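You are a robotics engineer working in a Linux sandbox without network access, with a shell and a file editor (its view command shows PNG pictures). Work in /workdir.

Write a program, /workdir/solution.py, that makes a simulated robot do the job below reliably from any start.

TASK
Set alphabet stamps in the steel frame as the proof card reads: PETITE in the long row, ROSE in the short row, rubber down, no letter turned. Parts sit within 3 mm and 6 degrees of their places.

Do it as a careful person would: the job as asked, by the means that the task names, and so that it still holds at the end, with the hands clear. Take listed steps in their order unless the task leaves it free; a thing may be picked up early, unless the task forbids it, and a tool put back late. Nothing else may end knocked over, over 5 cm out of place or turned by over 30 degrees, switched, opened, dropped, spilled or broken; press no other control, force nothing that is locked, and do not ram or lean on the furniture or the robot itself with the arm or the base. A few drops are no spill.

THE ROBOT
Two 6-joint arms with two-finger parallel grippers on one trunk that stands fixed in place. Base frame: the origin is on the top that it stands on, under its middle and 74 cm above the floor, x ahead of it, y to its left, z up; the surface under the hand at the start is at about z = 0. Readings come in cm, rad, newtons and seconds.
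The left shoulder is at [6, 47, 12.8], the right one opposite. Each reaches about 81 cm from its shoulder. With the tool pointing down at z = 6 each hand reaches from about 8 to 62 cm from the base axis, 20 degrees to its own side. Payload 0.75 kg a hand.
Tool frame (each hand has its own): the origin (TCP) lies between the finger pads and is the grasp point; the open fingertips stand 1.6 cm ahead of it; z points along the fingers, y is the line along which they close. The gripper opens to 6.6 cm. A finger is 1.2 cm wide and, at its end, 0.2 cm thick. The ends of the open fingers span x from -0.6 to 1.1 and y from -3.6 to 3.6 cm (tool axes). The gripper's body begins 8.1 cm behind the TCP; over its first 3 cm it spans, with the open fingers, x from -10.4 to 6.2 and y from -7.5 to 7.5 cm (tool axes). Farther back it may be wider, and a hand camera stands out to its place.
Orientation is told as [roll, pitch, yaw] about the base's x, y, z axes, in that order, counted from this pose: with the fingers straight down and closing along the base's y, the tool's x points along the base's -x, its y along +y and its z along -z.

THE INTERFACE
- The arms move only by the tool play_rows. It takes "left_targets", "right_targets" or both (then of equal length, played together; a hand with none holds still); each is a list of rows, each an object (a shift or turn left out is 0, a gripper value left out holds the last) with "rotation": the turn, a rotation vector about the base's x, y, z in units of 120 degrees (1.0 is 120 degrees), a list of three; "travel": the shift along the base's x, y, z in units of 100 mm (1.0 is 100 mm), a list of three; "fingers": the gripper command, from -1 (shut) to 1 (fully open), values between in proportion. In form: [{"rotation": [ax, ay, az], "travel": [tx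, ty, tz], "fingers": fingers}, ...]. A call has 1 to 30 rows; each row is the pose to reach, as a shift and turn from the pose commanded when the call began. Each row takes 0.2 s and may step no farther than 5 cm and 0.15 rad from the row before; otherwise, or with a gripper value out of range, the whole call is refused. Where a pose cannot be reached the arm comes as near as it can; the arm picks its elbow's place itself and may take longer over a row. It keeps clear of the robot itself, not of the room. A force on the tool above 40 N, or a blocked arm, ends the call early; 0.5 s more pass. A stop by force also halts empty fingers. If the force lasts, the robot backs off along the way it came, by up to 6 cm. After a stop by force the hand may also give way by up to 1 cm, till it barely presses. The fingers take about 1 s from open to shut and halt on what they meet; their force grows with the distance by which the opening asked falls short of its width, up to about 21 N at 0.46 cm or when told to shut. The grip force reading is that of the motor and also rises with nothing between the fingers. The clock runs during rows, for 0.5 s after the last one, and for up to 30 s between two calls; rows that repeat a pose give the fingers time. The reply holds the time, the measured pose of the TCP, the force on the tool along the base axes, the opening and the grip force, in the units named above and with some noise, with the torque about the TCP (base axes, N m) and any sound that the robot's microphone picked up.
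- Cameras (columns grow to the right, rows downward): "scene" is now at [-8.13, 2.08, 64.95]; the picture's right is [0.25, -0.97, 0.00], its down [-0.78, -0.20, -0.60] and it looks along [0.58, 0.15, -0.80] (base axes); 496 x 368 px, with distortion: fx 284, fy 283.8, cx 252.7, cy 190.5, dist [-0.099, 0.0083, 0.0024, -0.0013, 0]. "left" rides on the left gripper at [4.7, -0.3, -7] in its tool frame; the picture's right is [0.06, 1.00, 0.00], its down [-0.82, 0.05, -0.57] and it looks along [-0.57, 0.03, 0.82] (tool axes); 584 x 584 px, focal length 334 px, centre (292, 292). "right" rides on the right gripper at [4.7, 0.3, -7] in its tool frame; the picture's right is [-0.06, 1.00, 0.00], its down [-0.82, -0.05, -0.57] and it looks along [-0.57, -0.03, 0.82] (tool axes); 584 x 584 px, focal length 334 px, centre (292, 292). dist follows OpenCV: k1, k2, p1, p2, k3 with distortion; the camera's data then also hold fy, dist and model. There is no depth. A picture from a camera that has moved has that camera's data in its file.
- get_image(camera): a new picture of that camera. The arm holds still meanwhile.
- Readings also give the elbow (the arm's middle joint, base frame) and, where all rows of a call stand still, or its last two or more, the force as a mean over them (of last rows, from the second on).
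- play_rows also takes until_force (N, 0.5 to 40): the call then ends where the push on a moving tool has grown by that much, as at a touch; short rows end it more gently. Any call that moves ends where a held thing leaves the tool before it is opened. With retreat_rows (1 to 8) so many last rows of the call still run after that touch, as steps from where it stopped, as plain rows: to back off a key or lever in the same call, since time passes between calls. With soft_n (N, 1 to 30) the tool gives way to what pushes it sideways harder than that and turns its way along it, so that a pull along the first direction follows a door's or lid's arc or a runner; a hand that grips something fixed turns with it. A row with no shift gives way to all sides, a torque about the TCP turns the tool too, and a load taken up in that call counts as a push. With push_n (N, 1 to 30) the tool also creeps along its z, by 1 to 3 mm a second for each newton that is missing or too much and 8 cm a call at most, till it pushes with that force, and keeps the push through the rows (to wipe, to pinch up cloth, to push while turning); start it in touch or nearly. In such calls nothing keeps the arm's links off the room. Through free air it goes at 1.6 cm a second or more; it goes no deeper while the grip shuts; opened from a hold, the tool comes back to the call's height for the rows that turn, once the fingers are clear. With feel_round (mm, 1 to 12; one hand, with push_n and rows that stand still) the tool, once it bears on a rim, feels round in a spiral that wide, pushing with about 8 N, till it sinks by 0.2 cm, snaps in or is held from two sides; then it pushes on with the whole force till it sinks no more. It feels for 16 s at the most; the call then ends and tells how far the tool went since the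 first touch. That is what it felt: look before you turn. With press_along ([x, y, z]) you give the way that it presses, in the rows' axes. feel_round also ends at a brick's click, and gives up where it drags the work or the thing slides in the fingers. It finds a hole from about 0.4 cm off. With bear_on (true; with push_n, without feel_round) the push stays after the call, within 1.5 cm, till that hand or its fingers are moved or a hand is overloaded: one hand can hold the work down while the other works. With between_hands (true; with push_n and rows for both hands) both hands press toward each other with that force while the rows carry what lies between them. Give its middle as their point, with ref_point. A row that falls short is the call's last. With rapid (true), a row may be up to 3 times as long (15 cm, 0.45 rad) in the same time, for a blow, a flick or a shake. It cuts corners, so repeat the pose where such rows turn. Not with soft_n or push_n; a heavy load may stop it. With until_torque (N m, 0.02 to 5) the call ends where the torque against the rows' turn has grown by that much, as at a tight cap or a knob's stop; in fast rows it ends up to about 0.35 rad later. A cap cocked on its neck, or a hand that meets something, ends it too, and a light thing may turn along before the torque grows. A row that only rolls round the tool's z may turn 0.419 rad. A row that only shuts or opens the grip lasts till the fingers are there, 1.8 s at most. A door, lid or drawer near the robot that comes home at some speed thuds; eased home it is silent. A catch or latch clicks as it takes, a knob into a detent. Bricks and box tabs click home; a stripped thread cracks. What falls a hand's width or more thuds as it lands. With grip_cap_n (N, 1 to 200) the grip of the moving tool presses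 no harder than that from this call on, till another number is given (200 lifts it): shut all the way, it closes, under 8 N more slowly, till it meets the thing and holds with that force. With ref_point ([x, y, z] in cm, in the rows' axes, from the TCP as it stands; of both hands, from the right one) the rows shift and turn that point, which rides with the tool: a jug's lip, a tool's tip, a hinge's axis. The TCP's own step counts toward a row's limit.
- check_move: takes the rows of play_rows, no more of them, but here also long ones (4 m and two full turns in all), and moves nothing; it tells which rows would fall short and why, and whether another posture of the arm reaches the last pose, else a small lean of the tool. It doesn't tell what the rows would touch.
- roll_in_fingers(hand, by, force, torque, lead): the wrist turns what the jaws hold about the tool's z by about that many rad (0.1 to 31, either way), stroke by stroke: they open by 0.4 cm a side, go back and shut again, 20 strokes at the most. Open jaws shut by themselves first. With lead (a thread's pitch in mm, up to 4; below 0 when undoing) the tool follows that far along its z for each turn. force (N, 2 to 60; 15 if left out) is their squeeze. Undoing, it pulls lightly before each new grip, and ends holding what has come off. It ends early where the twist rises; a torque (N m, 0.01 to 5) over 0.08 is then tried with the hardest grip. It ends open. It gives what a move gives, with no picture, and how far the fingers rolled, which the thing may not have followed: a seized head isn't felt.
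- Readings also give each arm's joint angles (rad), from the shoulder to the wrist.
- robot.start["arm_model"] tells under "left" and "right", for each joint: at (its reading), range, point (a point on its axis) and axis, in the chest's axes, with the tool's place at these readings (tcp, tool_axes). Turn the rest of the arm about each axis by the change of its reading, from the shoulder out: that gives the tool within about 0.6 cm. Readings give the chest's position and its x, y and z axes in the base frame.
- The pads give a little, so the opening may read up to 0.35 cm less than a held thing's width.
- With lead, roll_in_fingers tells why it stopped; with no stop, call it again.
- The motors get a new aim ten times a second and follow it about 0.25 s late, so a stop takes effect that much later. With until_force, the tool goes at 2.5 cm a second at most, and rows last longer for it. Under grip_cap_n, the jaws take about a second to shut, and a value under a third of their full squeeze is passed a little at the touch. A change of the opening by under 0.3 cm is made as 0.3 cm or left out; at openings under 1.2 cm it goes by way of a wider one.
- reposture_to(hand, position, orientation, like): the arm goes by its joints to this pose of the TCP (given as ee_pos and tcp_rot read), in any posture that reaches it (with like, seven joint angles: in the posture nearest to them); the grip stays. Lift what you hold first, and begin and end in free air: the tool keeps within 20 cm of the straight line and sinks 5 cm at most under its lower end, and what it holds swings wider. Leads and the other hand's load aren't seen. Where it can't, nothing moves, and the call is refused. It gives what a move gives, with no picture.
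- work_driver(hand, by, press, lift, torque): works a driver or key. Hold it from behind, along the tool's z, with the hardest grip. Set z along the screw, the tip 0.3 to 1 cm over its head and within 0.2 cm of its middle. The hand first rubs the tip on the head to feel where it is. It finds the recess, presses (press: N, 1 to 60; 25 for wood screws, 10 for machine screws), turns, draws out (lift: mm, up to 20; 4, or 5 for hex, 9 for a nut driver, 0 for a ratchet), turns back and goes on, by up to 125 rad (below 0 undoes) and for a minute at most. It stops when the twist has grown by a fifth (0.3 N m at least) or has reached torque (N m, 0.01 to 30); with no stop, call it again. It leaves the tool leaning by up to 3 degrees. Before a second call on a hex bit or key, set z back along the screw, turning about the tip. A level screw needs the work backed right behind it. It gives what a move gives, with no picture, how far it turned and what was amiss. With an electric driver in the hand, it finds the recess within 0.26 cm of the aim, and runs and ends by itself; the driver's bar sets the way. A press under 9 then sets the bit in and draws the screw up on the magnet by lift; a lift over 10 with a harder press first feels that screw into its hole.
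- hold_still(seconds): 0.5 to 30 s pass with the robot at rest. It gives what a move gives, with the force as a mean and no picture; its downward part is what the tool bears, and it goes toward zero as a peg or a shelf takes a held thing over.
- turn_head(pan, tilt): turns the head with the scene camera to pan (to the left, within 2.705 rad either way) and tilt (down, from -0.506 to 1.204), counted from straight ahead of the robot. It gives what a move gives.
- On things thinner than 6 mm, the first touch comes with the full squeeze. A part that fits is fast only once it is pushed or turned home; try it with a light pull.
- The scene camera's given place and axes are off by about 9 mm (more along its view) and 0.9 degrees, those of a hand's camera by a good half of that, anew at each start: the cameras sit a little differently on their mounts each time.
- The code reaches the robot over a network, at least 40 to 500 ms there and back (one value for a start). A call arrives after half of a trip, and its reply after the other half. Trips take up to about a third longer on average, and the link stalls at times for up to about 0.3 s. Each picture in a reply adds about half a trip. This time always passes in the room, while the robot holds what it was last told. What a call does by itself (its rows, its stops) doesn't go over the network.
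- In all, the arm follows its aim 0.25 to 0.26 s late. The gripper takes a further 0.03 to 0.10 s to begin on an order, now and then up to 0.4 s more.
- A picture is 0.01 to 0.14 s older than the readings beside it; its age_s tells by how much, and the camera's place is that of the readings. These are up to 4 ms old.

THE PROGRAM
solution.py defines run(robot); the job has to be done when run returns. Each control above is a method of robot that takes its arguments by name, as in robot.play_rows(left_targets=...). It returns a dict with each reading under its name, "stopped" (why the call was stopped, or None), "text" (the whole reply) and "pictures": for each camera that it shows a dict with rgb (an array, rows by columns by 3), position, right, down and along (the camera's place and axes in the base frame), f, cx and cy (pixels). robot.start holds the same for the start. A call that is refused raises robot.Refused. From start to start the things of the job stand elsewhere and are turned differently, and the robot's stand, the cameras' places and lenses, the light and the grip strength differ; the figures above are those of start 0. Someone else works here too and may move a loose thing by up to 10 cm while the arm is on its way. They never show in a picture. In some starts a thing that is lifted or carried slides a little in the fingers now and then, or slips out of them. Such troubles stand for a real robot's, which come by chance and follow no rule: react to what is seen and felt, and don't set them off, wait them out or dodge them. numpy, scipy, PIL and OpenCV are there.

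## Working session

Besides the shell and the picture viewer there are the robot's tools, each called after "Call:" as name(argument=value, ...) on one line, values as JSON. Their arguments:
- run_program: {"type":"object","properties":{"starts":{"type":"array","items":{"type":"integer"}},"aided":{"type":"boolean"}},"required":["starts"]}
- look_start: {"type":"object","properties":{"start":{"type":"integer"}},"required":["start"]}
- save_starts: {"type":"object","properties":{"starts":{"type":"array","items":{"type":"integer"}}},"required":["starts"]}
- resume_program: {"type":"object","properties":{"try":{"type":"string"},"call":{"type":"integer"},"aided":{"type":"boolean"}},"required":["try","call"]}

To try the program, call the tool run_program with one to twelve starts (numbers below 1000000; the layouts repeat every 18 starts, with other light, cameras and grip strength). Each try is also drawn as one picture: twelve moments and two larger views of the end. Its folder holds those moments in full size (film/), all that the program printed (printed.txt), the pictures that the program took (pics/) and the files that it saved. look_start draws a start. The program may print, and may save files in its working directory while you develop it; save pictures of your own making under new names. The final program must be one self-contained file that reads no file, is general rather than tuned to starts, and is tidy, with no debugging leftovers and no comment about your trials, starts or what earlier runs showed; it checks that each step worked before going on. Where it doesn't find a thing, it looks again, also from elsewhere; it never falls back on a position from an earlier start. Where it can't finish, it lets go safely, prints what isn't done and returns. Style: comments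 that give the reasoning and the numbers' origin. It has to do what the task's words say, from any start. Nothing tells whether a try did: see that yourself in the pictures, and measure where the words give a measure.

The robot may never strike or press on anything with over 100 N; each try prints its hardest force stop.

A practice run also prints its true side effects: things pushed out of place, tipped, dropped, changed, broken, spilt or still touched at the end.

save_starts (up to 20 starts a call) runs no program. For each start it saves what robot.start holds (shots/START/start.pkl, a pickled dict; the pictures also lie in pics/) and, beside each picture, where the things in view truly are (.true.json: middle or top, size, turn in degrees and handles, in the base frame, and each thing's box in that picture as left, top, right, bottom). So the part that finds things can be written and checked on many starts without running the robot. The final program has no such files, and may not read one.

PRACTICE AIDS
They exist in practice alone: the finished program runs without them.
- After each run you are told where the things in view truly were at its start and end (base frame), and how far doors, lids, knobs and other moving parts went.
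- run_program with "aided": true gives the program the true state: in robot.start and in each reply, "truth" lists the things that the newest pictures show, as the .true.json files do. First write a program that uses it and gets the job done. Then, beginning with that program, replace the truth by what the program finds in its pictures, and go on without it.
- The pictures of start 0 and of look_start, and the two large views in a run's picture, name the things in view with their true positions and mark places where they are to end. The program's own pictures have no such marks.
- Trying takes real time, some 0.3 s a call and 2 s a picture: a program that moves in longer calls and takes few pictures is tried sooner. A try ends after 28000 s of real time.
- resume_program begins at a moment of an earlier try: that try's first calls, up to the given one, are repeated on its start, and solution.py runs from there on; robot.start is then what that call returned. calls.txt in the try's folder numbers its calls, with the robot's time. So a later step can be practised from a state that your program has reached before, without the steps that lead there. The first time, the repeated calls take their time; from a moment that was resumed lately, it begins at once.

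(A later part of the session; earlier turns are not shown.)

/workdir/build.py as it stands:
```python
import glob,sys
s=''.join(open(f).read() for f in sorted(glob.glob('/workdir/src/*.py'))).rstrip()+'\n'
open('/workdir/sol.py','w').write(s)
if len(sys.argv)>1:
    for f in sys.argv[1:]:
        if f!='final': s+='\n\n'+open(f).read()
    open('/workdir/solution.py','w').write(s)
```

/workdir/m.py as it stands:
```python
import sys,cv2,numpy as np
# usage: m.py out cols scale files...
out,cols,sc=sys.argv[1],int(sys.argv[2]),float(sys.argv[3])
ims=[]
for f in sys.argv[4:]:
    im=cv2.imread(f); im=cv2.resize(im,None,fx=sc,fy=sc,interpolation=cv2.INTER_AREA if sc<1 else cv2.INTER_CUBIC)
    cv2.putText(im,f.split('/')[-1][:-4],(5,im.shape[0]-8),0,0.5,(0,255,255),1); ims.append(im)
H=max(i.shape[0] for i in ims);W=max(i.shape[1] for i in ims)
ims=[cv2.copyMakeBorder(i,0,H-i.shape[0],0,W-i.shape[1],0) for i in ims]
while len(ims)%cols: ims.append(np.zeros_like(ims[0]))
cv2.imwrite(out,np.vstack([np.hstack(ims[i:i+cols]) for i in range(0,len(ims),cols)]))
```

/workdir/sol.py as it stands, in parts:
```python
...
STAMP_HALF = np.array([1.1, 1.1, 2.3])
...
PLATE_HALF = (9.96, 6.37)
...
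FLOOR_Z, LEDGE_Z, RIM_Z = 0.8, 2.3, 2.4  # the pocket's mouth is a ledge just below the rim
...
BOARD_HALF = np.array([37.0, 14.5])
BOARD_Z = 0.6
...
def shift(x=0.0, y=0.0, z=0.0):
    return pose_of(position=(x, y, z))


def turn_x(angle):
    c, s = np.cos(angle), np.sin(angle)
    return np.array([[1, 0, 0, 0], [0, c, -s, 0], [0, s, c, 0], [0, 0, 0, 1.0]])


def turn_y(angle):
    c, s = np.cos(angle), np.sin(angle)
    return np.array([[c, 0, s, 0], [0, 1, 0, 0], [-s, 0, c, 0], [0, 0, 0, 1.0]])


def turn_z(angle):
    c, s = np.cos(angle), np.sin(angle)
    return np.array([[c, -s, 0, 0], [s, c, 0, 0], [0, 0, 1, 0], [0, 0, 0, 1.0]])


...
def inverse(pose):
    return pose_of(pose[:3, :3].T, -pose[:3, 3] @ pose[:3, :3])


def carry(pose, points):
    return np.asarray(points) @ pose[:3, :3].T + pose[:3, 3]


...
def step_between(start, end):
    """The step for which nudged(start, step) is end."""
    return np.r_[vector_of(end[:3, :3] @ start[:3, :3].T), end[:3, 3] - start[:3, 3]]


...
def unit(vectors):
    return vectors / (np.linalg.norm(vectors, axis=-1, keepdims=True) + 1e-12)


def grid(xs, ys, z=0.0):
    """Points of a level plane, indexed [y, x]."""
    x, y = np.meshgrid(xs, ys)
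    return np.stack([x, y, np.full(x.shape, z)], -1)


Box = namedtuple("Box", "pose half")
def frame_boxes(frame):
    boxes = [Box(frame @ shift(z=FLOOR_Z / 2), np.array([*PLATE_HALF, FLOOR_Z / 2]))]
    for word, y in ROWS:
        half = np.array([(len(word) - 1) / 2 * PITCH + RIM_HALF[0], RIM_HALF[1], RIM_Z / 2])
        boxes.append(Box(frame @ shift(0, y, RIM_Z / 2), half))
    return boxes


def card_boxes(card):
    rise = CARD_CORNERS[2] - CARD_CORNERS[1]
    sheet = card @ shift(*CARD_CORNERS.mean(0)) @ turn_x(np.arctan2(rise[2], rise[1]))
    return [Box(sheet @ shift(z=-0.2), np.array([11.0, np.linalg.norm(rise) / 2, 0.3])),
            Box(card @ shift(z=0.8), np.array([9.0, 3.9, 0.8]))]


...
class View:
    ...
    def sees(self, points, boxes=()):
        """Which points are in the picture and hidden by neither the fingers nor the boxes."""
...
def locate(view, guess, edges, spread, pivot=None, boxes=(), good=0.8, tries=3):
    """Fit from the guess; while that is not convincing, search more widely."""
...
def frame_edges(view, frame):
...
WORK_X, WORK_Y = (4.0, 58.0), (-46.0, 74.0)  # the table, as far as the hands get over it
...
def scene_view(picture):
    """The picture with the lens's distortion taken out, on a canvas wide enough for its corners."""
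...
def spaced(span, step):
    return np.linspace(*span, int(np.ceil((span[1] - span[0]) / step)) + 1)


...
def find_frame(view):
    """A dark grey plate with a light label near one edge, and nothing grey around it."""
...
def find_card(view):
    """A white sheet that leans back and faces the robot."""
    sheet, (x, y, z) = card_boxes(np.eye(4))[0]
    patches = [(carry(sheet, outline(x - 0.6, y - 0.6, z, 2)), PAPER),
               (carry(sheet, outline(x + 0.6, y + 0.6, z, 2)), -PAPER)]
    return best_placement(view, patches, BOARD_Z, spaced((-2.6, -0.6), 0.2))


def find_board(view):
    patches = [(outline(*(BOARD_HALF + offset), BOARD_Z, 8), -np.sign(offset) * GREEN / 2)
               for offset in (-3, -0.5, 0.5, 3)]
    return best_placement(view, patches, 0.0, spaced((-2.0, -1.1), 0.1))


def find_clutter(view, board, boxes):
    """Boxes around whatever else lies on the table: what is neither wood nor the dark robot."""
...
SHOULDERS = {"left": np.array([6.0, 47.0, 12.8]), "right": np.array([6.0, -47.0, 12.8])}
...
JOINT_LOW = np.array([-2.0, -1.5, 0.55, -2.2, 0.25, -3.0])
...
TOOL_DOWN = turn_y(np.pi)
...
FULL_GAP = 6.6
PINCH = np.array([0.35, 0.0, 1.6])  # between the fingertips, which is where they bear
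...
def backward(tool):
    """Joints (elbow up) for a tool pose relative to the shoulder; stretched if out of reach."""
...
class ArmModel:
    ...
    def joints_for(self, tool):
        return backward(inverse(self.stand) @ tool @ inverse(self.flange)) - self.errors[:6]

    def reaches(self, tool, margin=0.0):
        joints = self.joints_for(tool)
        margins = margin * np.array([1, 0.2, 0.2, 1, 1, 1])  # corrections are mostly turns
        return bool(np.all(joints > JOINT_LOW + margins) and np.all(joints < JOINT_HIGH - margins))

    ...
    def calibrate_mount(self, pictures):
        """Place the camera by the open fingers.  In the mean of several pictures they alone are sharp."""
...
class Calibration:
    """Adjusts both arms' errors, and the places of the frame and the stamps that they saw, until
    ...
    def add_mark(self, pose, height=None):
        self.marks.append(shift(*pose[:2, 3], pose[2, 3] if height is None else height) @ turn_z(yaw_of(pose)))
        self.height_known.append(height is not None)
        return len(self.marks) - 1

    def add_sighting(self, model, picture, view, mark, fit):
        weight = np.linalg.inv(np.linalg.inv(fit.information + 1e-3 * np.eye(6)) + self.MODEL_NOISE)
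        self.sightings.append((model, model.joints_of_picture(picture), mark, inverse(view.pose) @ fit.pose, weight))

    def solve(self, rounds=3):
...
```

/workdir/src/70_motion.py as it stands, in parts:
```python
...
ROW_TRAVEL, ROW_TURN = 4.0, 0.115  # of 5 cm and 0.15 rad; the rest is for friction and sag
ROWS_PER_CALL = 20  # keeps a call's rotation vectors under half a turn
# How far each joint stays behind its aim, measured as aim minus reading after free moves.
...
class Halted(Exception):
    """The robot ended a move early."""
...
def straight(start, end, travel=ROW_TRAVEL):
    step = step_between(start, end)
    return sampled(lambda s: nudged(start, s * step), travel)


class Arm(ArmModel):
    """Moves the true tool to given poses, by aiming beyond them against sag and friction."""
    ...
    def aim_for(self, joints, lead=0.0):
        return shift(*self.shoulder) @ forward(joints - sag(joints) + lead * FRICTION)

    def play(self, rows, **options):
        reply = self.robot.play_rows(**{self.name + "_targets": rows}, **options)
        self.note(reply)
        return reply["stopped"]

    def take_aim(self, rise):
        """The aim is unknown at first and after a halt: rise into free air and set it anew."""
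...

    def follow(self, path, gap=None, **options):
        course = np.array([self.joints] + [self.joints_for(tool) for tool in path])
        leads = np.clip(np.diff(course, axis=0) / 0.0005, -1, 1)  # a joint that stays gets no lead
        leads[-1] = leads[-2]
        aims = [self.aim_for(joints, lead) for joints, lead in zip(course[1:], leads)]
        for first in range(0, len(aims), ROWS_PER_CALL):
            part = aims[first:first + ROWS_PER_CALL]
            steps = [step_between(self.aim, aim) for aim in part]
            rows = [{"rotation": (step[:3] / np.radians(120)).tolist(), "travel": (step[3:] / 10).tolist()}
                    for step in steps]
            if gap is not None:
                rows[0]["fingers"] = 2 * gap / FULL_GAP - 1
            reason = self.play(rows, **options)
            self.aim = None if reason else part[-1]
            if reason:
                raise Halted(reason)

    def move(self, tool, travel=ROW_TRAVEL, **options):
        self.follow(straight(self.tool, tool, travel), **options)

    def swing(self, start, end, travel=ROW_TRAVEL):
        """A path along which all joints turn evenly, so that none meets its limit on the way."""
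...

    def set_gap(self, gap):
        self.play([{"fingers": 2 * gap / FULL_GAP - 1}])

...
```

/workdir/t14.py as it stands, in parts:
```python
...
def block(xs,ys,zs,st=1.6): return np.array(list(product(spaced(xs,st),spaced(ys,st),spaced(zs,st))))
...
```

```bash
cd /workdir
python3 - <<'EOF'
s=open('src/70_motion.py').read()
s=s.replace('ROWS_PER_CALL = 20  # keeps a call\'s rotation vectors under half a turn','ROWS_PER_CALL = 24  # keeps the turn of a call under half a circle')
a=s.index('    def follow('); b=s.index('    def move(')
s=s[:a]+'''    def rows_for(self, aims, gap):
        rows, turn = [], np.zeros(3)
        for aim in aims:
            step = step_between(self.aim, aim)
            turn = min(step[:3], step[:3] - 2 * np.pi * unit(step[:3]),  # go on past half a circle
                       key=lambda vector: np.linalg.norm(vector - turn))
            rows.append({"rotation": (turn / np.radians(120)).tolist(), "travel": (step[3:] / 10).tolist()})
        if gap is not None:
            rows[0]["fingers"] = 2 * gap / FULL_GAP - 1
        return rows

    def allows(self, tool, gap):
        """Whether the robot, which keeps a wide berth round its own parts, would go down to this pose."""
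        above = shift(z=10) @ tool
        path = self.swing(self.tool, above)[::4] + [above, tool]
        rows = self.rows_for([self.aim_for(self.joints_for(pose)) for pose in path], gap)
        return "short" not in self.robot.check_move(**{self.name + "_targets": rows})["text"]

    def follow(self, path, gap=None, **options):
        course = np.array([self.joints] + [self.joints_for(tool) for tool in path])
        leads = np.clip(np.diff(course, axis=0) / 0.0005, -1, 1)  # a joint that stays gets no lead
        leads[-1] = leads[-2]
        aims = [self.aim_for(joints, lead) for joints, lead in zip(course[1:], leads)]
        for first in range(0, len(aims), ROWS_PER_CALL):
            part = aims[first:first + ROWS_PER_CALL]
            reason = self.play(self.rows_for(part, gap), **options)
            self.aim = None if reason else part[-1]
            if reason:
                raise Halted(reason)

'''+s[b:]
open('src/70_motion.py','w').write(s)
EOF
cat > src/75_room.py <<'EOF'
# ---------------------------------------------------------------------------------------------
# Room for the gripper
# ---------------------------------------------------------------------------------------------

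GRASP_GAP = 3.4  # 6 mm of air on either side of a stamp

# The gripper behind the fingers, as (x, y, z) ranges in the tool frame: rail, camera, bracket, motor.
GRIPPER_BLOCKS = (((-3.3, 2.7), (-7.5, 7.5), (-10.0, -7.3)), ((4.0, 6.2), (-1.0, 1.0), (-9.3, -7.0)),
                  ((-11.3, -4.5), (-2.5, 2.5), (-13.7, -9.6)), ((-3.8, 2.0), (-3.0, 3.0), (-22.0, -12.0)))


def block_points(spans, step):
    """Points on the surface of a block."""
    points = np.array(list(product(*(spaced(span, step) for span in spans))))
    return points[((points == points[0]) | (points == points[-1])).any(1)]


@lru_cache(None)
def gripper_points(gap):
    """Points on the gripper, with the fingers anywhere between holding a stamp and this gap."""
    parts = [block_points(spans, 2.3) for spans in GRIPPER_BLOCKS]
    for back in (0, 0.6, 1.2, 1.9, 2.7, 3.6, 4.7, 5.9, 7.4):  # from the fingertips
        x0, x1, y0, y1 = (np.interp(back, (0, 3.6, 5.9), sizes) for sizes in
                          ((-0.2, -1.9, -2.8), (0.9, 1.6, 2.8), (0, 0.35, 0.55), (0.2, 2.0, 2.7)))
        slab = grid(spaced((x0, x1), 1.5), spaced((STAMP_HALF[1] + y0, gap / 2 + y1), 1.5), PINCH[2] - back)
        parts += [slab.reshape(-1, 3) * [1, side, 1] for side in (-1, 1)]
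    return np.concatenate(parts)


def octagon(x, y, radius, height):
    return [Box(shift(x, y, height / 2) @ turn_z(k * np.pi / 4), np.array([radius, 0.414 * radius, height / 2]))
            for k in range(4)]


def robot_boxes():
    """The head's pole and foot, and each arm's plate and turret, as the scene camera shows them."""
    boxes = [Box(shift(-4, 0, 30), np.array([6.0, 2.5, 30.0])), *octagon(0, 0, 5.5, 4)]
    for x, y, _ in SHOULDERS.values():
        boxes += octagon(x, y, 10.0, 1.5) + octagon(x, y, 7.5, 8) + octagon(x, y, 6.0, 17)
    return boxes


class Obstacles:
    def __init__(self, boxes):
        self.backs = np.array([inverse(box.pose) for box in boxes])
        self.halves = np.array([box.half for box in boxes])

    def distances(self, points, near=slice(None)):
        """From each box to each point; negative inside."""
        local = points @ self.backs[near, :3, :3].transpose(0, 2, 1) + self.backs[near, None, :3, 3]
        beyond = np.abs(local) - self.halves[near, None]
        outside = np.maximum(beyond, 0)
        return np.sqrt(np.einsum("bpk,bpk->bp", outside, outside)) + np.minimum(beyond.max(2), 0)

    def room(self, tool, points):
        """Air left round points that ride with the tool, after a margin for error that grows
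        with their distance from the fingertips.  More than 2 cm counts as 2."""
        levers = np.linalg.norm(points - PINCH, axis=1)
        points = carry(tool, points)
        near = self.distances(points[::12]).min(1) < 7
        air = np.minimum(self.distances(points, near).min(0, initial=9), points[:, 2])
        return min(2.0, (air - 0.15 - 0.04 * levers).min())


EOF
cat > src/80_bench.py <<'EOF'
# ---------------------------------------------------------------------------------------------
# What is known about the table
# ---------------------------------------------------------------------------------------------

class Bench:
    def __init__(self):
        self.frame = self.card = self.board = None
        self.clutter = []
        self.stamps = []

    def surface_at(self, x, y):
        for pose, half, height in ((self.frame, PLATE_HALF, BOARD_Z + FLOOR_Z), (self.board, BOARD_HALF, BOARD_Z)):
            # A stamp beside an edge has its middle 1.1 cm from it, so the line is drawn halfway.
            if np.all(np.abs(carry(inverse(pose), [x, y, 0])[:2]) < np.add(half, 0.5)):
                return height
        return 0.0

    def boxes(self, without=None):
        return (frame_boxes(self.frame) + card_boxes(self.card)
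                + [Box(stamp.pose, STAMP_HALF) for stamp in self.stamps if stamp is not without])

    def obstacles(self, without=None):
        board = Box(self.board, np.array([*BOARD_HALF, BOARD_Z]))
        return Obstacles(self.boxes(without) + self.clutter + robot_boxes() + [board])


EOF
cat > src/90_job.py <<'EOF'
# ---------------------------------------------------------------------------------------------
# Looking round
# ---------------------------------------------------------------------------------------------

class Trouble(Exception):
    """A step did not work."""


class Surveyor:
    """Moves the arms through free air, and keeps the picture of the table up to date."""

    def __init__(self, robot):
        self.robot = robot
        self.arms = [Arm(robot, name) for name in SHOULDERS]
        self.bench = Bench()
        self.scene_error = np.eye(4)
        self.out = set(self.arms)  # the arms that are not parked

    def park(self, arm):
        """Straight ahead of its own shoulder, an arm is out of the other's way and the head's sight."""
        if arm in self.out:
            self.route(arm, shift(33, arm.shoulder[1], 25) @ TOOL_DOWN)
            self.out.remove(arm)

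    def travel(self, arm, goal, gap=None):
        for other in self.out - {arm}:
            self.park(other)
        self.out.add(arm)
        self.route(arm, goal, gap)

    def route(self, arm, goal, gap=None):
        start = arm.tool
        up, over = (arm.raised(tool, 22) for tool in (start, goal))
        arm.follow(straight(start, up) + arm.swing(up, over) + straight(over, goal), gap)

    def scene(self):
        for arm in self.arms:
            self.park(arm)
        view = scene_view(self.robot.get_image(camera="scene")["pictures"]["scene"])
        view.pose = view.pose @ self.scene_error
        return view

    def overview(self):
        """Find the large things.  Correct matches score over 0.8, 0.55 and 0.45."""
        bench = self.bench
        for pan, tilt in ((0.15, 1.0), (0.45, 0.9), (-0.2, 0.9)):
            self.robot.turn_head(pan=pan, tilt=tilt)
            view = self.scene()
            poses, scores = zip(find_frame(view), find_card(view), find_board(view))
            if np.all(np.array(scores) > (0.6, 0.35, 0.3)):
                bench.frame, bench.card, bench.board = poses
                bench.clutter = find_clutter(view, bench.board, bench.boxes() + robot_boxes())
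                return
        raise Trouble("the frame, the card and the board are not all in sight")

    def nearest_arms(self, point):
        return sorted(self.arms, key=lambda arm: np.linalg.norm(arm.shoulder[:2] - point[:2]))

    def sweep(self, places, spin=0.0):
        """Yields (arm, picture) until every one of these places has been in plain view."""
        while len(places):
            target = places[np.linalg.norm(places - places[0], axis=1) < 22].mean(0)
            arm = self.nearest_arms(target)[0]
            self.travel(arm, arm.viewing_pose(target, 26, spin), FULL_GAP)
            picture = arm.picture()
            yield arm, picture
            distances = np.linalg.norm(places - target, axis=1)
            done = (distances < 18) & arm.view(picture, arm.gap).sees(places)
            done[0] = True
            places = places[~done]

    def table_places(self):
        """Where stamps may be: on the board, beside it, and between it and the robot."""
        places = grid(spaced(WORK_X, 3), spaced(WORK_Y, 3), 2 * STAMP_HALF[2]).reshape(-1, 3)
        along, across, _ = carry(inverse(self.bench.board), places).T
        free = Obstacles(robot_boxes() + self.bench.clutter).distances(places * [1, 1, 0]).min(0) > 1
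        return places[free & (np.abs(along) < BOARD_HALF[0] + 10) & (across < BOARD_HALF[1] + 4)]

    def calibrate(self):
        bench = self.bench
        calibration = Calibration(self.arms)
        frame = calibration.add_mark(bench.frame, BOARD_Z)
        taken = []
        for arm in self.nearest_arms(bench.frame[:3, 3]):
            pictures = []
            for distance, spin, lean in ((27, 0.0, 0.0), (29, 1.6, 0.3), (21, -0.2, 0.0), (29, -1.8, -0.3)):
                self.travel(arm, arm.viewing_pose(carry(bench.frame, [0, 0, RIM_Z]), distance, spin, lean), FULL_GAP)
                pictures.append(arm.picture())
            ok = arm.calibrate_mount(pictures)
            for picture in pictures:
                view = arm.view(picture, FULL_GAP)
                guess = calibration.marks[frame]
                fit = locate(view, guess, frame_edges(view, guess), [0.05] * 3 + [1.0] * 3,
                             (view.pose @ inverse(arm.mount))[:3, 3], good=0.7, tries=8)
                print(arm.name, ok, round(fit.share, 2), step_between(guess, fit.pose).round(2))
                if fit.share > 0.6:
                    calibration.add_sighting(arm, picture, view, frame, fit)
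                    calibration.solve()
                taken.append((arm, picture))
        bench.frame = calibration.marks[frame]
        taken += list(self.sweep(self.table_places()))
        print(len(taken))


def run(robot):
    job = Surveyor(robot)
    for arm in job.arms:
        arm.take_aim(3)
    job.overview()
    job.calibrate()
    job.scene()
EOF
python3 - <<'EOF'
s=open('/workdir/src/70_motion.py').read()
s=s.replace('''    def set_gap(self''','''    def raised(self, tool, height):
        """The pose lifted to at least this height, and drawn in as far as the reach then demands."""
        tool = shift(z=max(0.0, height - tool[2, 3])) @ tool
        for _ in range(15):
            if self.joints_for(tool)[2] < JOINT_LOW[2]:
                tool = shift(*unit(self.shoulder[:2] - tool[:2, 3])) @ tool
        return tool

    def viewing_pose(self, target, distance, spin, sway=0.0):
        """A pose that has the target in the part of the picture that the fingers leave free.
        The camera is over the target, or looks outward to it as far as the reach demands."""
        azimuth = np.arctan2(*(target - self.shoulder)[1::-1])
        sight = turn_y(0.25) @ shift(*-self.mount[:3, 3])  # that part lies 0.25 rad off the tool's axis
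        for lean in np.arange(0, 1.2, 0.1):
            tool = (shift(*target) @ turn_z(azimuth) @ turn_y(-lean) @ turn_x(sway) @ shift(z=distance)
                    @ TOOL_DOWN @ turn_z(spin) @ sight)
            if self.reaches(tool):
                break
        return self.raised(tool, 20)

    def set_gap(self''')
open('/workdir/src/70_motion.py','w').write(s)
EOF
cat > dev.py <<'EOF'
import pickle, time, sys
np.set_printoptions(precision=2,suppress=True,linewidth=200)
LOG=dict(pics=[],moves=[],truth=[],ev=[])
_out=open('log.txt','w')
def say(*a): print(*a,file=_out,flush=True)
class Spy:
    def __init__(s,r): s._r=r; s.start=r.start; s.Refused=r.Refused; s.n=0; s.last=r.start; LOG['truth'].append(r.start.get('truth',[]))
    def __getattr__(s,k):
        def f(**kw):
            rep=getattr(s._r,k)(**kw); s.n+=1
            if k=='get_image':
                c=kw['camera']; fr=sys._getframe(1); names=[]
                while fr and len(names)<5: names.append(fr.f_code.co_name); fr=fr.f_back
                LOG['pics'].append(dict(n=s.n,h=c,cam={a:b for a,b in rep['pictures'][c].items() if a!='rgb'},gap=s.last.get(c+'_finger_gap'),by=names,truth=rep.get('truth')))
            elif 'clock' in rep:
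                s.last=rep
                if rep['stopped']: say(s.n,'STOPPED',rep['stopped'])
            return rep
        return f
_follow=Arm.follow
def follow(self,path,gap=None,**o):
    q0=self.joints; _follow(self,path,gap,**o)
    c=np.array([q0]+[self.joints_for(t) for t in path])
    LOG['moves'].append(dict(n=self.robot.n,h=self.name,want=c[-1],d=c[-2]-c[-3],got=self.joints,aim=backward(shift(*-self.shoulder)@self.aim),force=self.robot.last[self.name+'_force'],rows=len(path)))
Arm.follow=follow
_run=run
def run(robot):
    t=time.process_time()
    try: _run(Spy(robot))
    finally:
        pickle.dump(LOG,open('log.pkl','wb')); say('cpu',time.process_time()-t)
EOF
python3 build.py dev.py
```

```text
(no output)
```

Call:
run_program(starts=[0,3,5,6,10,12], aided=true)

```text
start 0: the program ran to its end; ended at 130 s after 61 calls; force stops 0; side effects: none; picture: runs/010_start0/film.png
truly, at the start (base frame, cm): steel stamp frame middle [29.4, 22.0, 1.8], turned -90.0 degrees; letter p stamp middle [42.9, 41.3, 2.9], turned -107.0 degrees; letter e stamp middle [43.1, -8.0, 2.9], turned 86.0 degrees; letter t stamp middle [30.3, 55.0, 2.9], turned -168.0 degrees; letter i stamp middle [47.4, 4.4, 2.9], turned -68.0 degrees; letter t stamp middle [30.6, 34.6, 2.9], turned -176.0 degrees; letter e stamp middle [32.4, -7.8, 2.9], turned 56.0 degrees; letter r stamp middle [23.2, 50.3, 2.9], turned -65.0 degrees; letter o stamp middle [21.0, 0.7, 2.9], turned 151.0 degrees; letter s stamp middle [36.0, 43.5, 2.9], turned -122.0 degrees; letter e stamp middle [37.1, -17.8, 1.1], turned 84.0 degrees; letter c stamp middle [32.0, 7.0, 2.9], turned 170.0 degrees; green craft board middle [35.0, 22.0, 0.3], turned -90.0 degrees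; proof card middle [45.1, 22.0, 6.8], turned -90.0 degrees; letter q stamp middle [26.0, 1.0, 2.9], turned 89.0 degrees; letter l stamp middle [26.0, 37.0, 2.9], turned 7.0 degrees
truly, at the end (base frame, cm): steel stamp frame middle [29.4, 22.0, 1.8], turned -90.0 degrees; letter p stamp middle [42.9, 41.3, 2.9], turned -107.0 degrees; letter e stamp middle [43.1, -8.0, 2.9], turned 86.0 degrees; letter t stamp middle [30.3, 55.0, 2.9], turned -168.0 degrees; letter i stamp middle [47.4, 4.4, 2.9], turned -68.0 degrees; letter t stamp middle [30.6, 34.6, 2.9], turned -176.0 degrees; letter e stamp middle [32.4, -7.8, 2.9], turned 56.0 degrees; letter r stamp middle [23.2, 50.3, 2.9], turned -65.0 degrees; letter o stamp middle [21.0, 0.7, 2.9], turned 151.0 degrees; letter s stamp middle [36.0, 43.5, 2.9], turned -122.0 degrees; letter e stamp middle [37.1, -17.8, 1.1], turned 84.0 degrees; letter f stamp middle [32.0, 43.0, 2.9], turned 84.0 degrees; letter b stamp middle [26.0, 43.0, 2.9], turned 81.0 degrees; keepsake box middle [34.5, -40.0, 2.4], turned -90.0 degrees; letter l stamp middle [26.0, 37.0, 2.9], turned 7.0 degrees; proof card middle [45.1, 22.0, 6.8], turned -90.0 degrees
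left True 1.0 [-0.07  0.06 -0.02 -3.73 -1.61  0.38]
left True 1.0 [ 0.01  0.01  0.    0.07 -0.19  0.19]
left True 1.0 [-0.   -0.    0.    0.01 -0.01  0.01]
left True 0.92 [-0.01  0.    0.   -0.08 -0.03 -0.  ]
right True 0.98 [ 0.03  0.03 -0.07 -0.74 -0.18  0.44]
right True 0.93 [-0.01  0.01  0.   -0.09 -0.11 -0.04]
right True 1.0 [ 0.   -0.   -0.    0.   -0.    0.01]
right True 1.0 [ 0.   -0.    0.    0.02 -0.03 -0.03]
24

start 3: the program ran to its end; ended at 133 s after 60 calls; force stops 0; side effects: none; picture: runs/010_start3/film.png
truly, at the start (base frame, cm): steel stamp frame middle [29.4, 12.0, 1.8], turned -90.0 degrees; letter p stamp middle [35.9, 31.0, 2.9], turned -62.0 degrees; letter e stamp middle [17.9, 21.8, 1.1], turned -64.0 degrees; letter t stamp middle [42.9, 42.2, 2.9], turned -114.0 degrees; letter i stamp middle [43.5, -5.1, 2.9], turned -108.0 degrees; letter t stamp middle [46.8, 36.9, 2.9], turned -162.0 degrees; letter e stamp middle [42.2, -10.8, 2.9], turned -47.0 degrees; letter r stamp middle [23.4, 43.6, 2.9], turned -100.0 degrees; letter o stamp middle [16.7, -15.9, 1.1], turned 74.0 degrees; letter s stamp middle [43.5, 27.5, 2.9], turned 84.0 degrees; letter e stamp middle [31.4, -15.4, 2.9], turned 114.0 degrees; letter q stamp middle [26.0, -9.0, 2.9], turned 89.0 degrees; letter c stamp middle [32.0, -3.0, 2.9], turned 170.0 degrees; green craft board middle [35.0, 12.0, 0.3], turned -90.0 degrees; proof card middle [45.1, 12.0, 6.8], turned -90.0 degrees; letter l stamp middle [26.0, 27.0, 2.9], turned 7.0 degrees
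truly, at the end (base frame, cm): steel stamp frame middle [29.4, 12.0, 1.8], turned -90.0 degrees; letter p stamp middle [35.9, 31.0, 2.9], turned -62.0 degrees; letter e stamp middle [17.9, 21.8, 1.1], turned -64.0 degrees; letter t stamp middle [42.9, 42.2, 2.9], turned -114.0 degrees; letter i stamp middle [43.5, -5.1, 2.9], turned -108.0 degrees; letter t stamp middle [46.8, 36.9, 2.9], turned -162.0 degrees; letter e stamp middle [42.2, -10.8, 2.9], turned -47.0 degrees; letter r stamp middle [23.4, 43.6, 2.9], turned -100.0 degrees; letter o stamp middle [16.7, -15.9, 1.1], turned 74.0 degrees; letter s stamp middle [43.5, 27.5, 2.9], turned 84.0 degrees; letter e stamp middle [31.4, -15.4, 2.9], turned 114.0 degrees; keepsake box middle [34.5, -50.0, 2.4], turned -90.0 degrees; letter f stamp middle [32.0, 33.0, 2.9], turned 84.0 degrees; letter b stamp middle [26.0, 33.0, 2.9], turned 81.0 degrees; letter l stamp middle [26.0, 27.0, 2.9], turned 7.0 degrees; keepsake lid middle [59.0, -50.0, 1.9], turned -90.0 degrees
left True 0.97 [ 0.    0.03  0.03 -0.42  1.18  0.47]
left True 0.99 [-0.02  0.01  0.   -0.13 -0.07 -0.27]
left True 0.99 [-0.    0.   -0.    0.02 -0.01 -0.02]
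left True 0.93 [-0.    0.01 -0.   -0.08 -0.04  0.09]
right True 0.94 [-0.    0.05 -0.03 -1.63 -1.17 -0.06]
right True 1.0 [-0.    0.    0.   -0.06 -0.06  0.12]
right True 0.97 [ 0.   -0.    0.    0.03  0.03 -0.02]
right True 1.0 [-0.    0.   -0.    0.05 -0.07  0.19]
24

start 5: the program ran to its end; ended at 127 s after 68 calls; force stops 0; side effects: none; picture: runs/010_start5/film.png
truly, at the start (base frame, cm): steel stamp frame middle [28.6, 13.4, 1.8], turned -89.0 degrees; letter p stamp middle [39.2, 27.9, 2.9], turned -119.0 degrees; letter e stamp middle [35.1, -15.1, 2.9], turned 57.0 degrees; letter t stamp middle [31.3, 44.0, 2.9], turned -82.0 degrees; letter i stamp middle [43.8, -3.6, 2.9], turned 158.0 degrees; letter t stamp middle [46.0, 44.1, 2.9], turned -25.0 degrees; letter e stamp middle [39.0, -19.1, 2.9], turned 12.0 degrees; letter r stamp middle [25.6, 48.7, 2.9], turned -42.0 degrees; letter o stamp middle [16.4, -15.2, 1.1], turned 159.0 degrees; letter s stamp middle [37.3, 19.7, 2.9], turned 9.0 degrees; letter e stamp middle [33.5, -22.2, 2.9], turned 37.0 degrees; letter c stamp middle [31.4, -1.5, 2.9], turned 171.0 degrees; proof card middle [44.2, 13.7, 6.8], turned -89.0 degrees; green craft board middle [34.1, 13.5, 0.3], turned -89.0 degrees; letter q stamp middle [25.6, -7.6, 2.9], turned 90.0 degrees; letter l stamp middle [24.9, 28.3, 2.9], turned 8.0 degrees
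truly, at the end (base frame, cm): steel stamp frame middle [28.6, 13.4, 1.8], turned -89.0 degrees; letter p stamp middle [39.2, 27.9, 2.9], turned -119.0 degrees; letter e stamp middle [35.1, -15.1, 2.9], turned 57.0 degrees; letter t stamp middle [31.3, 44.0, 2.9], turned -82.0 degrees; letter i stamp middle [43.8, -3.6, 2.9], turned 158.0 degrees; letter t stamp middle [46.0, 44.1, 2.9], turned -25.0 degrees; letter e stamp middle [39.0, -19.1, 2.9], turned 12.0 degrees; letter r stamp middle [25.6, 48.7, 2.9], turned -42.0 degrees; letter o stamp middle [16.4, -15.2, 1.1], turned 159.0 degrees; letter s stamp middle [37.3, 19.7, 2.9], turned 9.0 degrees; letter e stamp middle [33.5, -22.2, 2.9], turned 37.0 degrees; keepsake box middle [34.5, -50.0, 2.4], turned -90.0 degrees; letter f stamp middle [30.7, 34.5, 2.9], turned 85.0 degrees; letter b stamp middle [24.7, 34.3, 2.9], turned 82.0 degrees; letter l stamp middle [24.9, 28.3, 2.9], turned 8.0 degrees; keepsake lid middle [59.0, -50.0, 1.9], turned -90.0 degrees
left True 1.0 [ 0.03 -0.01 -0.01  2.14  2.45  0.2 ]
left True 1.0 [ 0.    0.    0.   -0.07 -0.04 -0.03]
left True 1.0 [-0.    0.   -0.    0.01  0.03 -0.04]
left True 0.95 [-0.    0.   -0.   -0.02 -0.02  0.09]
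right True 0.98 [ 0.05 -0.05  0.02  0.06  2.32  0.72]
right True 0.99 [-0.    0.01  0.   -0.15 -0.07  0.1 ]
right True 1.0 [-0.   -0.   -0.   -0.04 -0.05  0.08]
right True 1.0 [-0.   -0.    0.    0.01 -0.05  0.09]
27

start 6: the program ran to its end; ended at 139 s after 59 calls; force stops 0; side effects: none; picture: runs/010_start6/film.png
truly, at the start (base frame, cm): steel stamp frame middle [28.3, 22.8, 1.8], turned -91.0 degrees; letter p stamp middle [36.6, 3.6, 2.9], turned 132.0 degrees; letter e stamp middle [32.4, -16.3, 2.3], turned -5.0 degrees; letter t stamp middle [45.8, 47.5, 2.9], turned 17.0 degrees; letter i stamp middle [41.0, 8.6, 2.9], turned -147.0 degrees; letter t stamp middle [36.7, 63.8, 1.1], turned 179.0 degrees; letter e stamp middle [33.6, -7.0, 2.9], turned 116.0 degrees; letter r stamp middle [19.9, 47.1, 2.9], turned -135.0 degrees; letter o stamp middle [22.4, -12.8, 2.9], turned 107.0 degrees; letter s stamp middle [44.4, 41.5, 2.9], turned 121.0 degrees; letter e stamp middle [20.4, 2.1, 2.9], turned 17.0 degrees; proof card middle [44.0, 22.7, 6.8], turned -91.0 degrees; green craft board middle [33.9, 22.8, 0.3], turned -91.0 degrees; letter c stamp middle [30.8, 7.8, 2.9], turned 169.0 degrees; letter l stamp middle [25.1, 37.9, 2.9], turned 7.0 degrees; letter q stamp middle [24.7, 1.9, 2.9], turned 89.0 degrees
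truly, at the end (base frame, cm): steel stamp frame middle [28.3, 22.8, 1.8], turned -91.0 degrees; letter p stamp middle [36.6, 3.6, 2.9], turned 132.0 degrees; letter e stamp middle [32.4, -16.3, 2.3], turned -5.0 degrees; letter t stamp middle [45.8, 47.5, 2.9], turned 17.0 degrees; letter i stamp middle [41.0, 8.6, 2.9], turned -147.0 degrees; letter t stamp middle [36.7, 63.8, 1.1], turned 179.0 degrees; letter e stamp middle [33.6, -7.0, 2.9], turned 116.0 degrees; letter r stamp middle [19.9, 47.1, 2.9], turned -135.0 degrees; letter o stamp middle [22.4, -12.8, 2.9], turned 107.0 degrees; letter s stamp middle [44.4, 41.5, 2.9], turned 121.0 degrees; letter e stamp middle [20.4, 2.1, 2.9], turned 17.0 degrees; letter f stamp middle [31.1, 43.8, 2.9], turned 83.0 degrees; letter b stamp middle [25.1, 43.9, 2.9], turned 81.0 degrees; keepsake box middle [34.5, -40.0, 2.4], turned -90.0 degrees; letter l stamp middle [25.1, 37.9, 2.9], turned 7.0 degrees; proof card middle [44.0, 22.7, 6.8], turned -91.0 degrees
left True 1.0 [ 0.03 -0.01  0.12  0.8  -0.65  0.13]
left True 1.0 [-0.05 -0.01 -0.01 -0.32 -0.04 -0.32]
left True 1.0 [ 0.    0.   -0.    0.01  0.   -0.03]
left True 0.99 [-0.   -0.   -0.   -0.01 -0.05  0.06]
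right True 0.91 [ 0.06 -0.03 -0.04 -0.05  2.47  1.22]
right True 0.98 [-0.    0.01 -0.   -0.08  0.01 -0.03]
right True 0.99 [-0.   -0.    0.   -0.02 -0.   -0.02]
right True 1.0 [-0.    0.01  0.01 -0.18  0.05 -0.15]
23

start 10: the program ran to its end; ended at 134 s after 61 calls; force stops 0; side effects: none; picture: runs/010_start10/film.png
truly, at the start (base frame, cm): steel stamp frame middle [29.4, 7.0, 1.8], turned -90.0 degrees; letter p stamp middle [39.1, 21.8, 2.9], turned 90.0 degrees; letter e stamp middle [16.0, -11.3, 1.1], turned -125.0 degrees; letter t stamp middle [30.9, 35.6, 2.9], turned 148.0 degrees; letter i stamp middle [41.3, -12.8, 2.9], turned 52.0 degrees; letter t stamp middle [32.3, 40.0, 2.9], turned -40.0 degrees; letter e stamp middle [43.0, -20.0, 2.9], turned 47.0 degrees; letter r stamp middle [14.6, 31.2, 2.3], turned 169.0 degrees; letter o stamp middle [8.2, -14.2, 2.3], turned 74.0 degrees; letter s stamp middle [43.1, 27.8, 2.9], turned -20.0 degrees; letter e stamp middle [34.3, -22.3, 2.9], turned -135.0 degrees; napkin middle [54.9, 68.5, 2.5], its own corners [[57.9, 77.7, 0.2], [52.7, 71.9, 1.0], [56.8, 56.8, 0.0], [61.9, 59.4, 4.8]], 18% lying open; letter q stamp middle [26.0, -14.0, 2.9], turned 89.0 degrees; letter c stamp middle [32.0, -8.0, 2.9], turned 170.0 degrees; letter f stamp middle [32.0, 28.0, 2.9], turned 84.0 degrees; letter b stamp middle [26.0, 28.0, 2.9], turned 81.0 degrees
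truly, at the end (base frame, cm): steel stamp frame middle [29.4, 7.0, 1.8], turned -90.0 degrees; letter p stamp middle [39.1, 21.8, 2.9], turned 90.0 degrees; letter e stamp middle [16.0, -11.3, 1.1], turned -125.0 degrees; letter t stamp middle [30.9, 35.6, 2.9], turned 148.0 degrees; letter i stamp middle [41.3, -12.8, 2.9], turned 52.0 degrees; letter t stamp middle [32.3, 40.0, 2.9], turned -40.0 degrees; letter e stamp middle [43.0, -20.0, 2.9], turned 47.0 degrees; letter r stamp middle [14.6, 31.2, 2.3], turned 169.0 degrees; letter o stamp middle [8.2, -14.2, 2.3], turned 74.0 degrees; letter s stamp middle [43.1, 27.8, 2.9], turned -20.0 degrees; letter e stamp middle [34.3, -22.3, 2.9], turned -135.0 degrees; keepsake box middle [34.5, -55.0, 2.4], turned -90.0 degrees; letter f stamp middle [32.0, 28.0, 2.9], turned 84.0 degrees; letter b stamp middle [26.0, 28.0, 2.9], turned 81.0 degrees; letter l stamp middle [26.0, 22.0, 2.9], turned 7.0 degrees; keepsake lid middle [59.0, -55.0, 1.9], turned -90.0 degrees
left True 1.0 [-0.01  0.   -0.04  1.32  1.08  0.17]
left True 1.0 [ 0.01  0.01  0.   -0.01 -0.06  0.09]
left True 0.99 [ 0.    0.    0.   -0.04 -0.01 -0.02]
left True 0.95 [ 0.   -0.   -0.    0.01  0.1  -0.01]
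right True 1.0 [ 0.04  0.07 -0.03 -1.5   0.57  0.44]
right True 1.0 [-0.    0.    0.   -0.03 -0.14  0.01]
right True 1.0 [ 0.   -0.    0.   -0.    0.02 -0.03]
right True 1.0 [0.   0.   0.   0.08 0.07 0.14]
24

start 12: the program ran to its end; ended at 124 s after 60 calls; force stops 0; side effects: none; picture: runs/010_start12/film.png
truly, at the start (base frame, cm): steel stamp frame middle [29.4, 17.0, 1.8], turned -90.0 degrees; letter p stamp middle [38.0, 32.0, 2.9], turned 90.0 degrees; letter e stamp middle [42.9, -16.5, 2.9], turned -79.0 degrees; letter t stamp middle [36.2, 47.5, 2.9], turned 24.0 degrees; letter i stamp middle [35.9, -3.7, 2.9], turned 96.0 degrees; letter t stamp middle [41.2, 46.3, 2.9], turned 107.0 degrees; letter e stamp middle [37.2, -16.7, 2.9], turned -8.0 degrees; letter r stamp middle [17.6, 39.2, 1.1], turned -76.0 degrees; letter o stamp middle [21.2, -6.0, 2.9], turned 109.0 degrees; letter s stamp middle [44.3, 38.7, 2.9], turned -30.0 degrees; letter e stamp middle [43.8, -12.1, 2.9], turned 13.0 degrees; letter c stamp middle [32.0, 2.0, 2.9], turned 170.0 degrees; green craft board middle [35.0, 17.0, 0.3], turned -90.0 degrees; proof card middle [45.1, 17.0, 6.8], turned -90.0 degrees; letter q stamp middle [26.0, -4.0, 2.9], turned 89.0 degrees; letter l stamp middle [26.0, 32.0, 2.9], turned 7.0 degrees
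truly, at the end (base frame, cm): steel stamp frame middle [29.4, 17.0, 1.8], turned -90.0 degrees; letter p stamp middle [38.0, 32.0, 2.9], turned 90.0 degrees; letter e stamp middle [42.9, -16.5, 2.9], turned -79.0 degrees; letter t stamp middle [36.2, 47.5, 2.9], turned 24.0 degrees; letter i stamp middle [35.9, -3.7, 2.9], turned 96.0 degrees; letter t stamp middle [41.2, 46.3, 2.9], turned 107.0 degrees; letter e stamp middle [37.2, -16.7, 2.9], turned -8.0 degrees; letter r stamp middle [17.6, 39.2, 1.1], turned -76.0 degrees; letter o stamp middle [21.2, -6.0, 2.9], turned 109.0 degrees; letter s stamp middle [44.3, 38.7, 2.9], turned -30.0 degrees; letter e stamp middle [43.8, -12.1, 2.9], turned 13.0 degrees; keepsake box middle [34.5, -45.0, 2.4], turned -90.0 degrees; letter f stamp middle [32.0, 38.0, 2.9], turned 84.0 degrees; letter b stamp middle [26.0, 38.0, 2.9], turned 81.0 degrees; letter l stamp middle [26.0, 32.0, 2.9], turned 7.0 degrees; keepsake lid middle [59.0, -45.0, 1.9], turned -90.0 degrees
left True 1.0 [ 0.08 -0.06 -0.01  0.7   2.08 -0.07]
left True 1.0 [-0.    0.01  0.   -0.15 -0.11 -0.1 ]
left True 1.0 [ 0.   -0.   -0.    0.   -0.03  0.  ]
left True 0.91 [-0.   -0.    0.    0.05 -0.03  0.08]
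right True 1.0 [-0.01 -0.03  0.06  1.37  0.93 -0.06]
right True 0.95 [-0.    0.    0.   -0.1  -0.   -0.02]
right True 1.0 [-0.   -0.   -0.    0.01 -0.02 -0.04]
right True 1.0 [-0.    0.    0.   -0.03 -0.05 -0.04]
24
```

```bash
cd /workdir && cat > lg.py <<'EOF'
import pickle,glob,cv2,numpy as np,json
def load(run):
    d=pickle.load(open(f'runs/{run}/log.pkl','rb'))
    files=sorted([f for f in glob.glob(f'runs/{run}/pics/*.png') if '/000_' not in f],key=lambda f:int(f.split('/')[-1].split('_')[0]))
    assert len(files)==len(d['pics']),(len(files),len(d['pics']))
    for e,f in zip(d['pics'],files): e['file']=f
    T={}
    for e in d['pics']:
        for t in e['truth'] or []:
            if 'size' in t: T[(t['name'],round(t['centre'][0]),round(t['centre'][1]))]=t
    d['things']=list(T.values())
    return d
def pic(e): return dict(e['cam'],rgb=cv2.imread(e['file'])[:,:,::-1].copy())
EOF
ls runs/010_start3/pics | grep png | tr '\n' ' '; python3 m.py v/a.png 6 0.5 $(ls runs/010_start3/pics/*.png | grep -v 000_ | grep -v scene)
```

```text
000_left.png 000_right.png 000_scene.png 010_scene.png 013_left.png 016_left.png 019_left.png 022_left.png 026_right.png 029_right.png 032_right.png 035_right.png 038_right.png 040_right.png 043_right.png 045_right.png 048_right.png 050_right.png 055_left.png 057_left.png 060_left.png 062_left.png 065_left.png 067_left.png 070_left.png 072_left.png 075_left.png 077_left.png 079_scene.png 
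```

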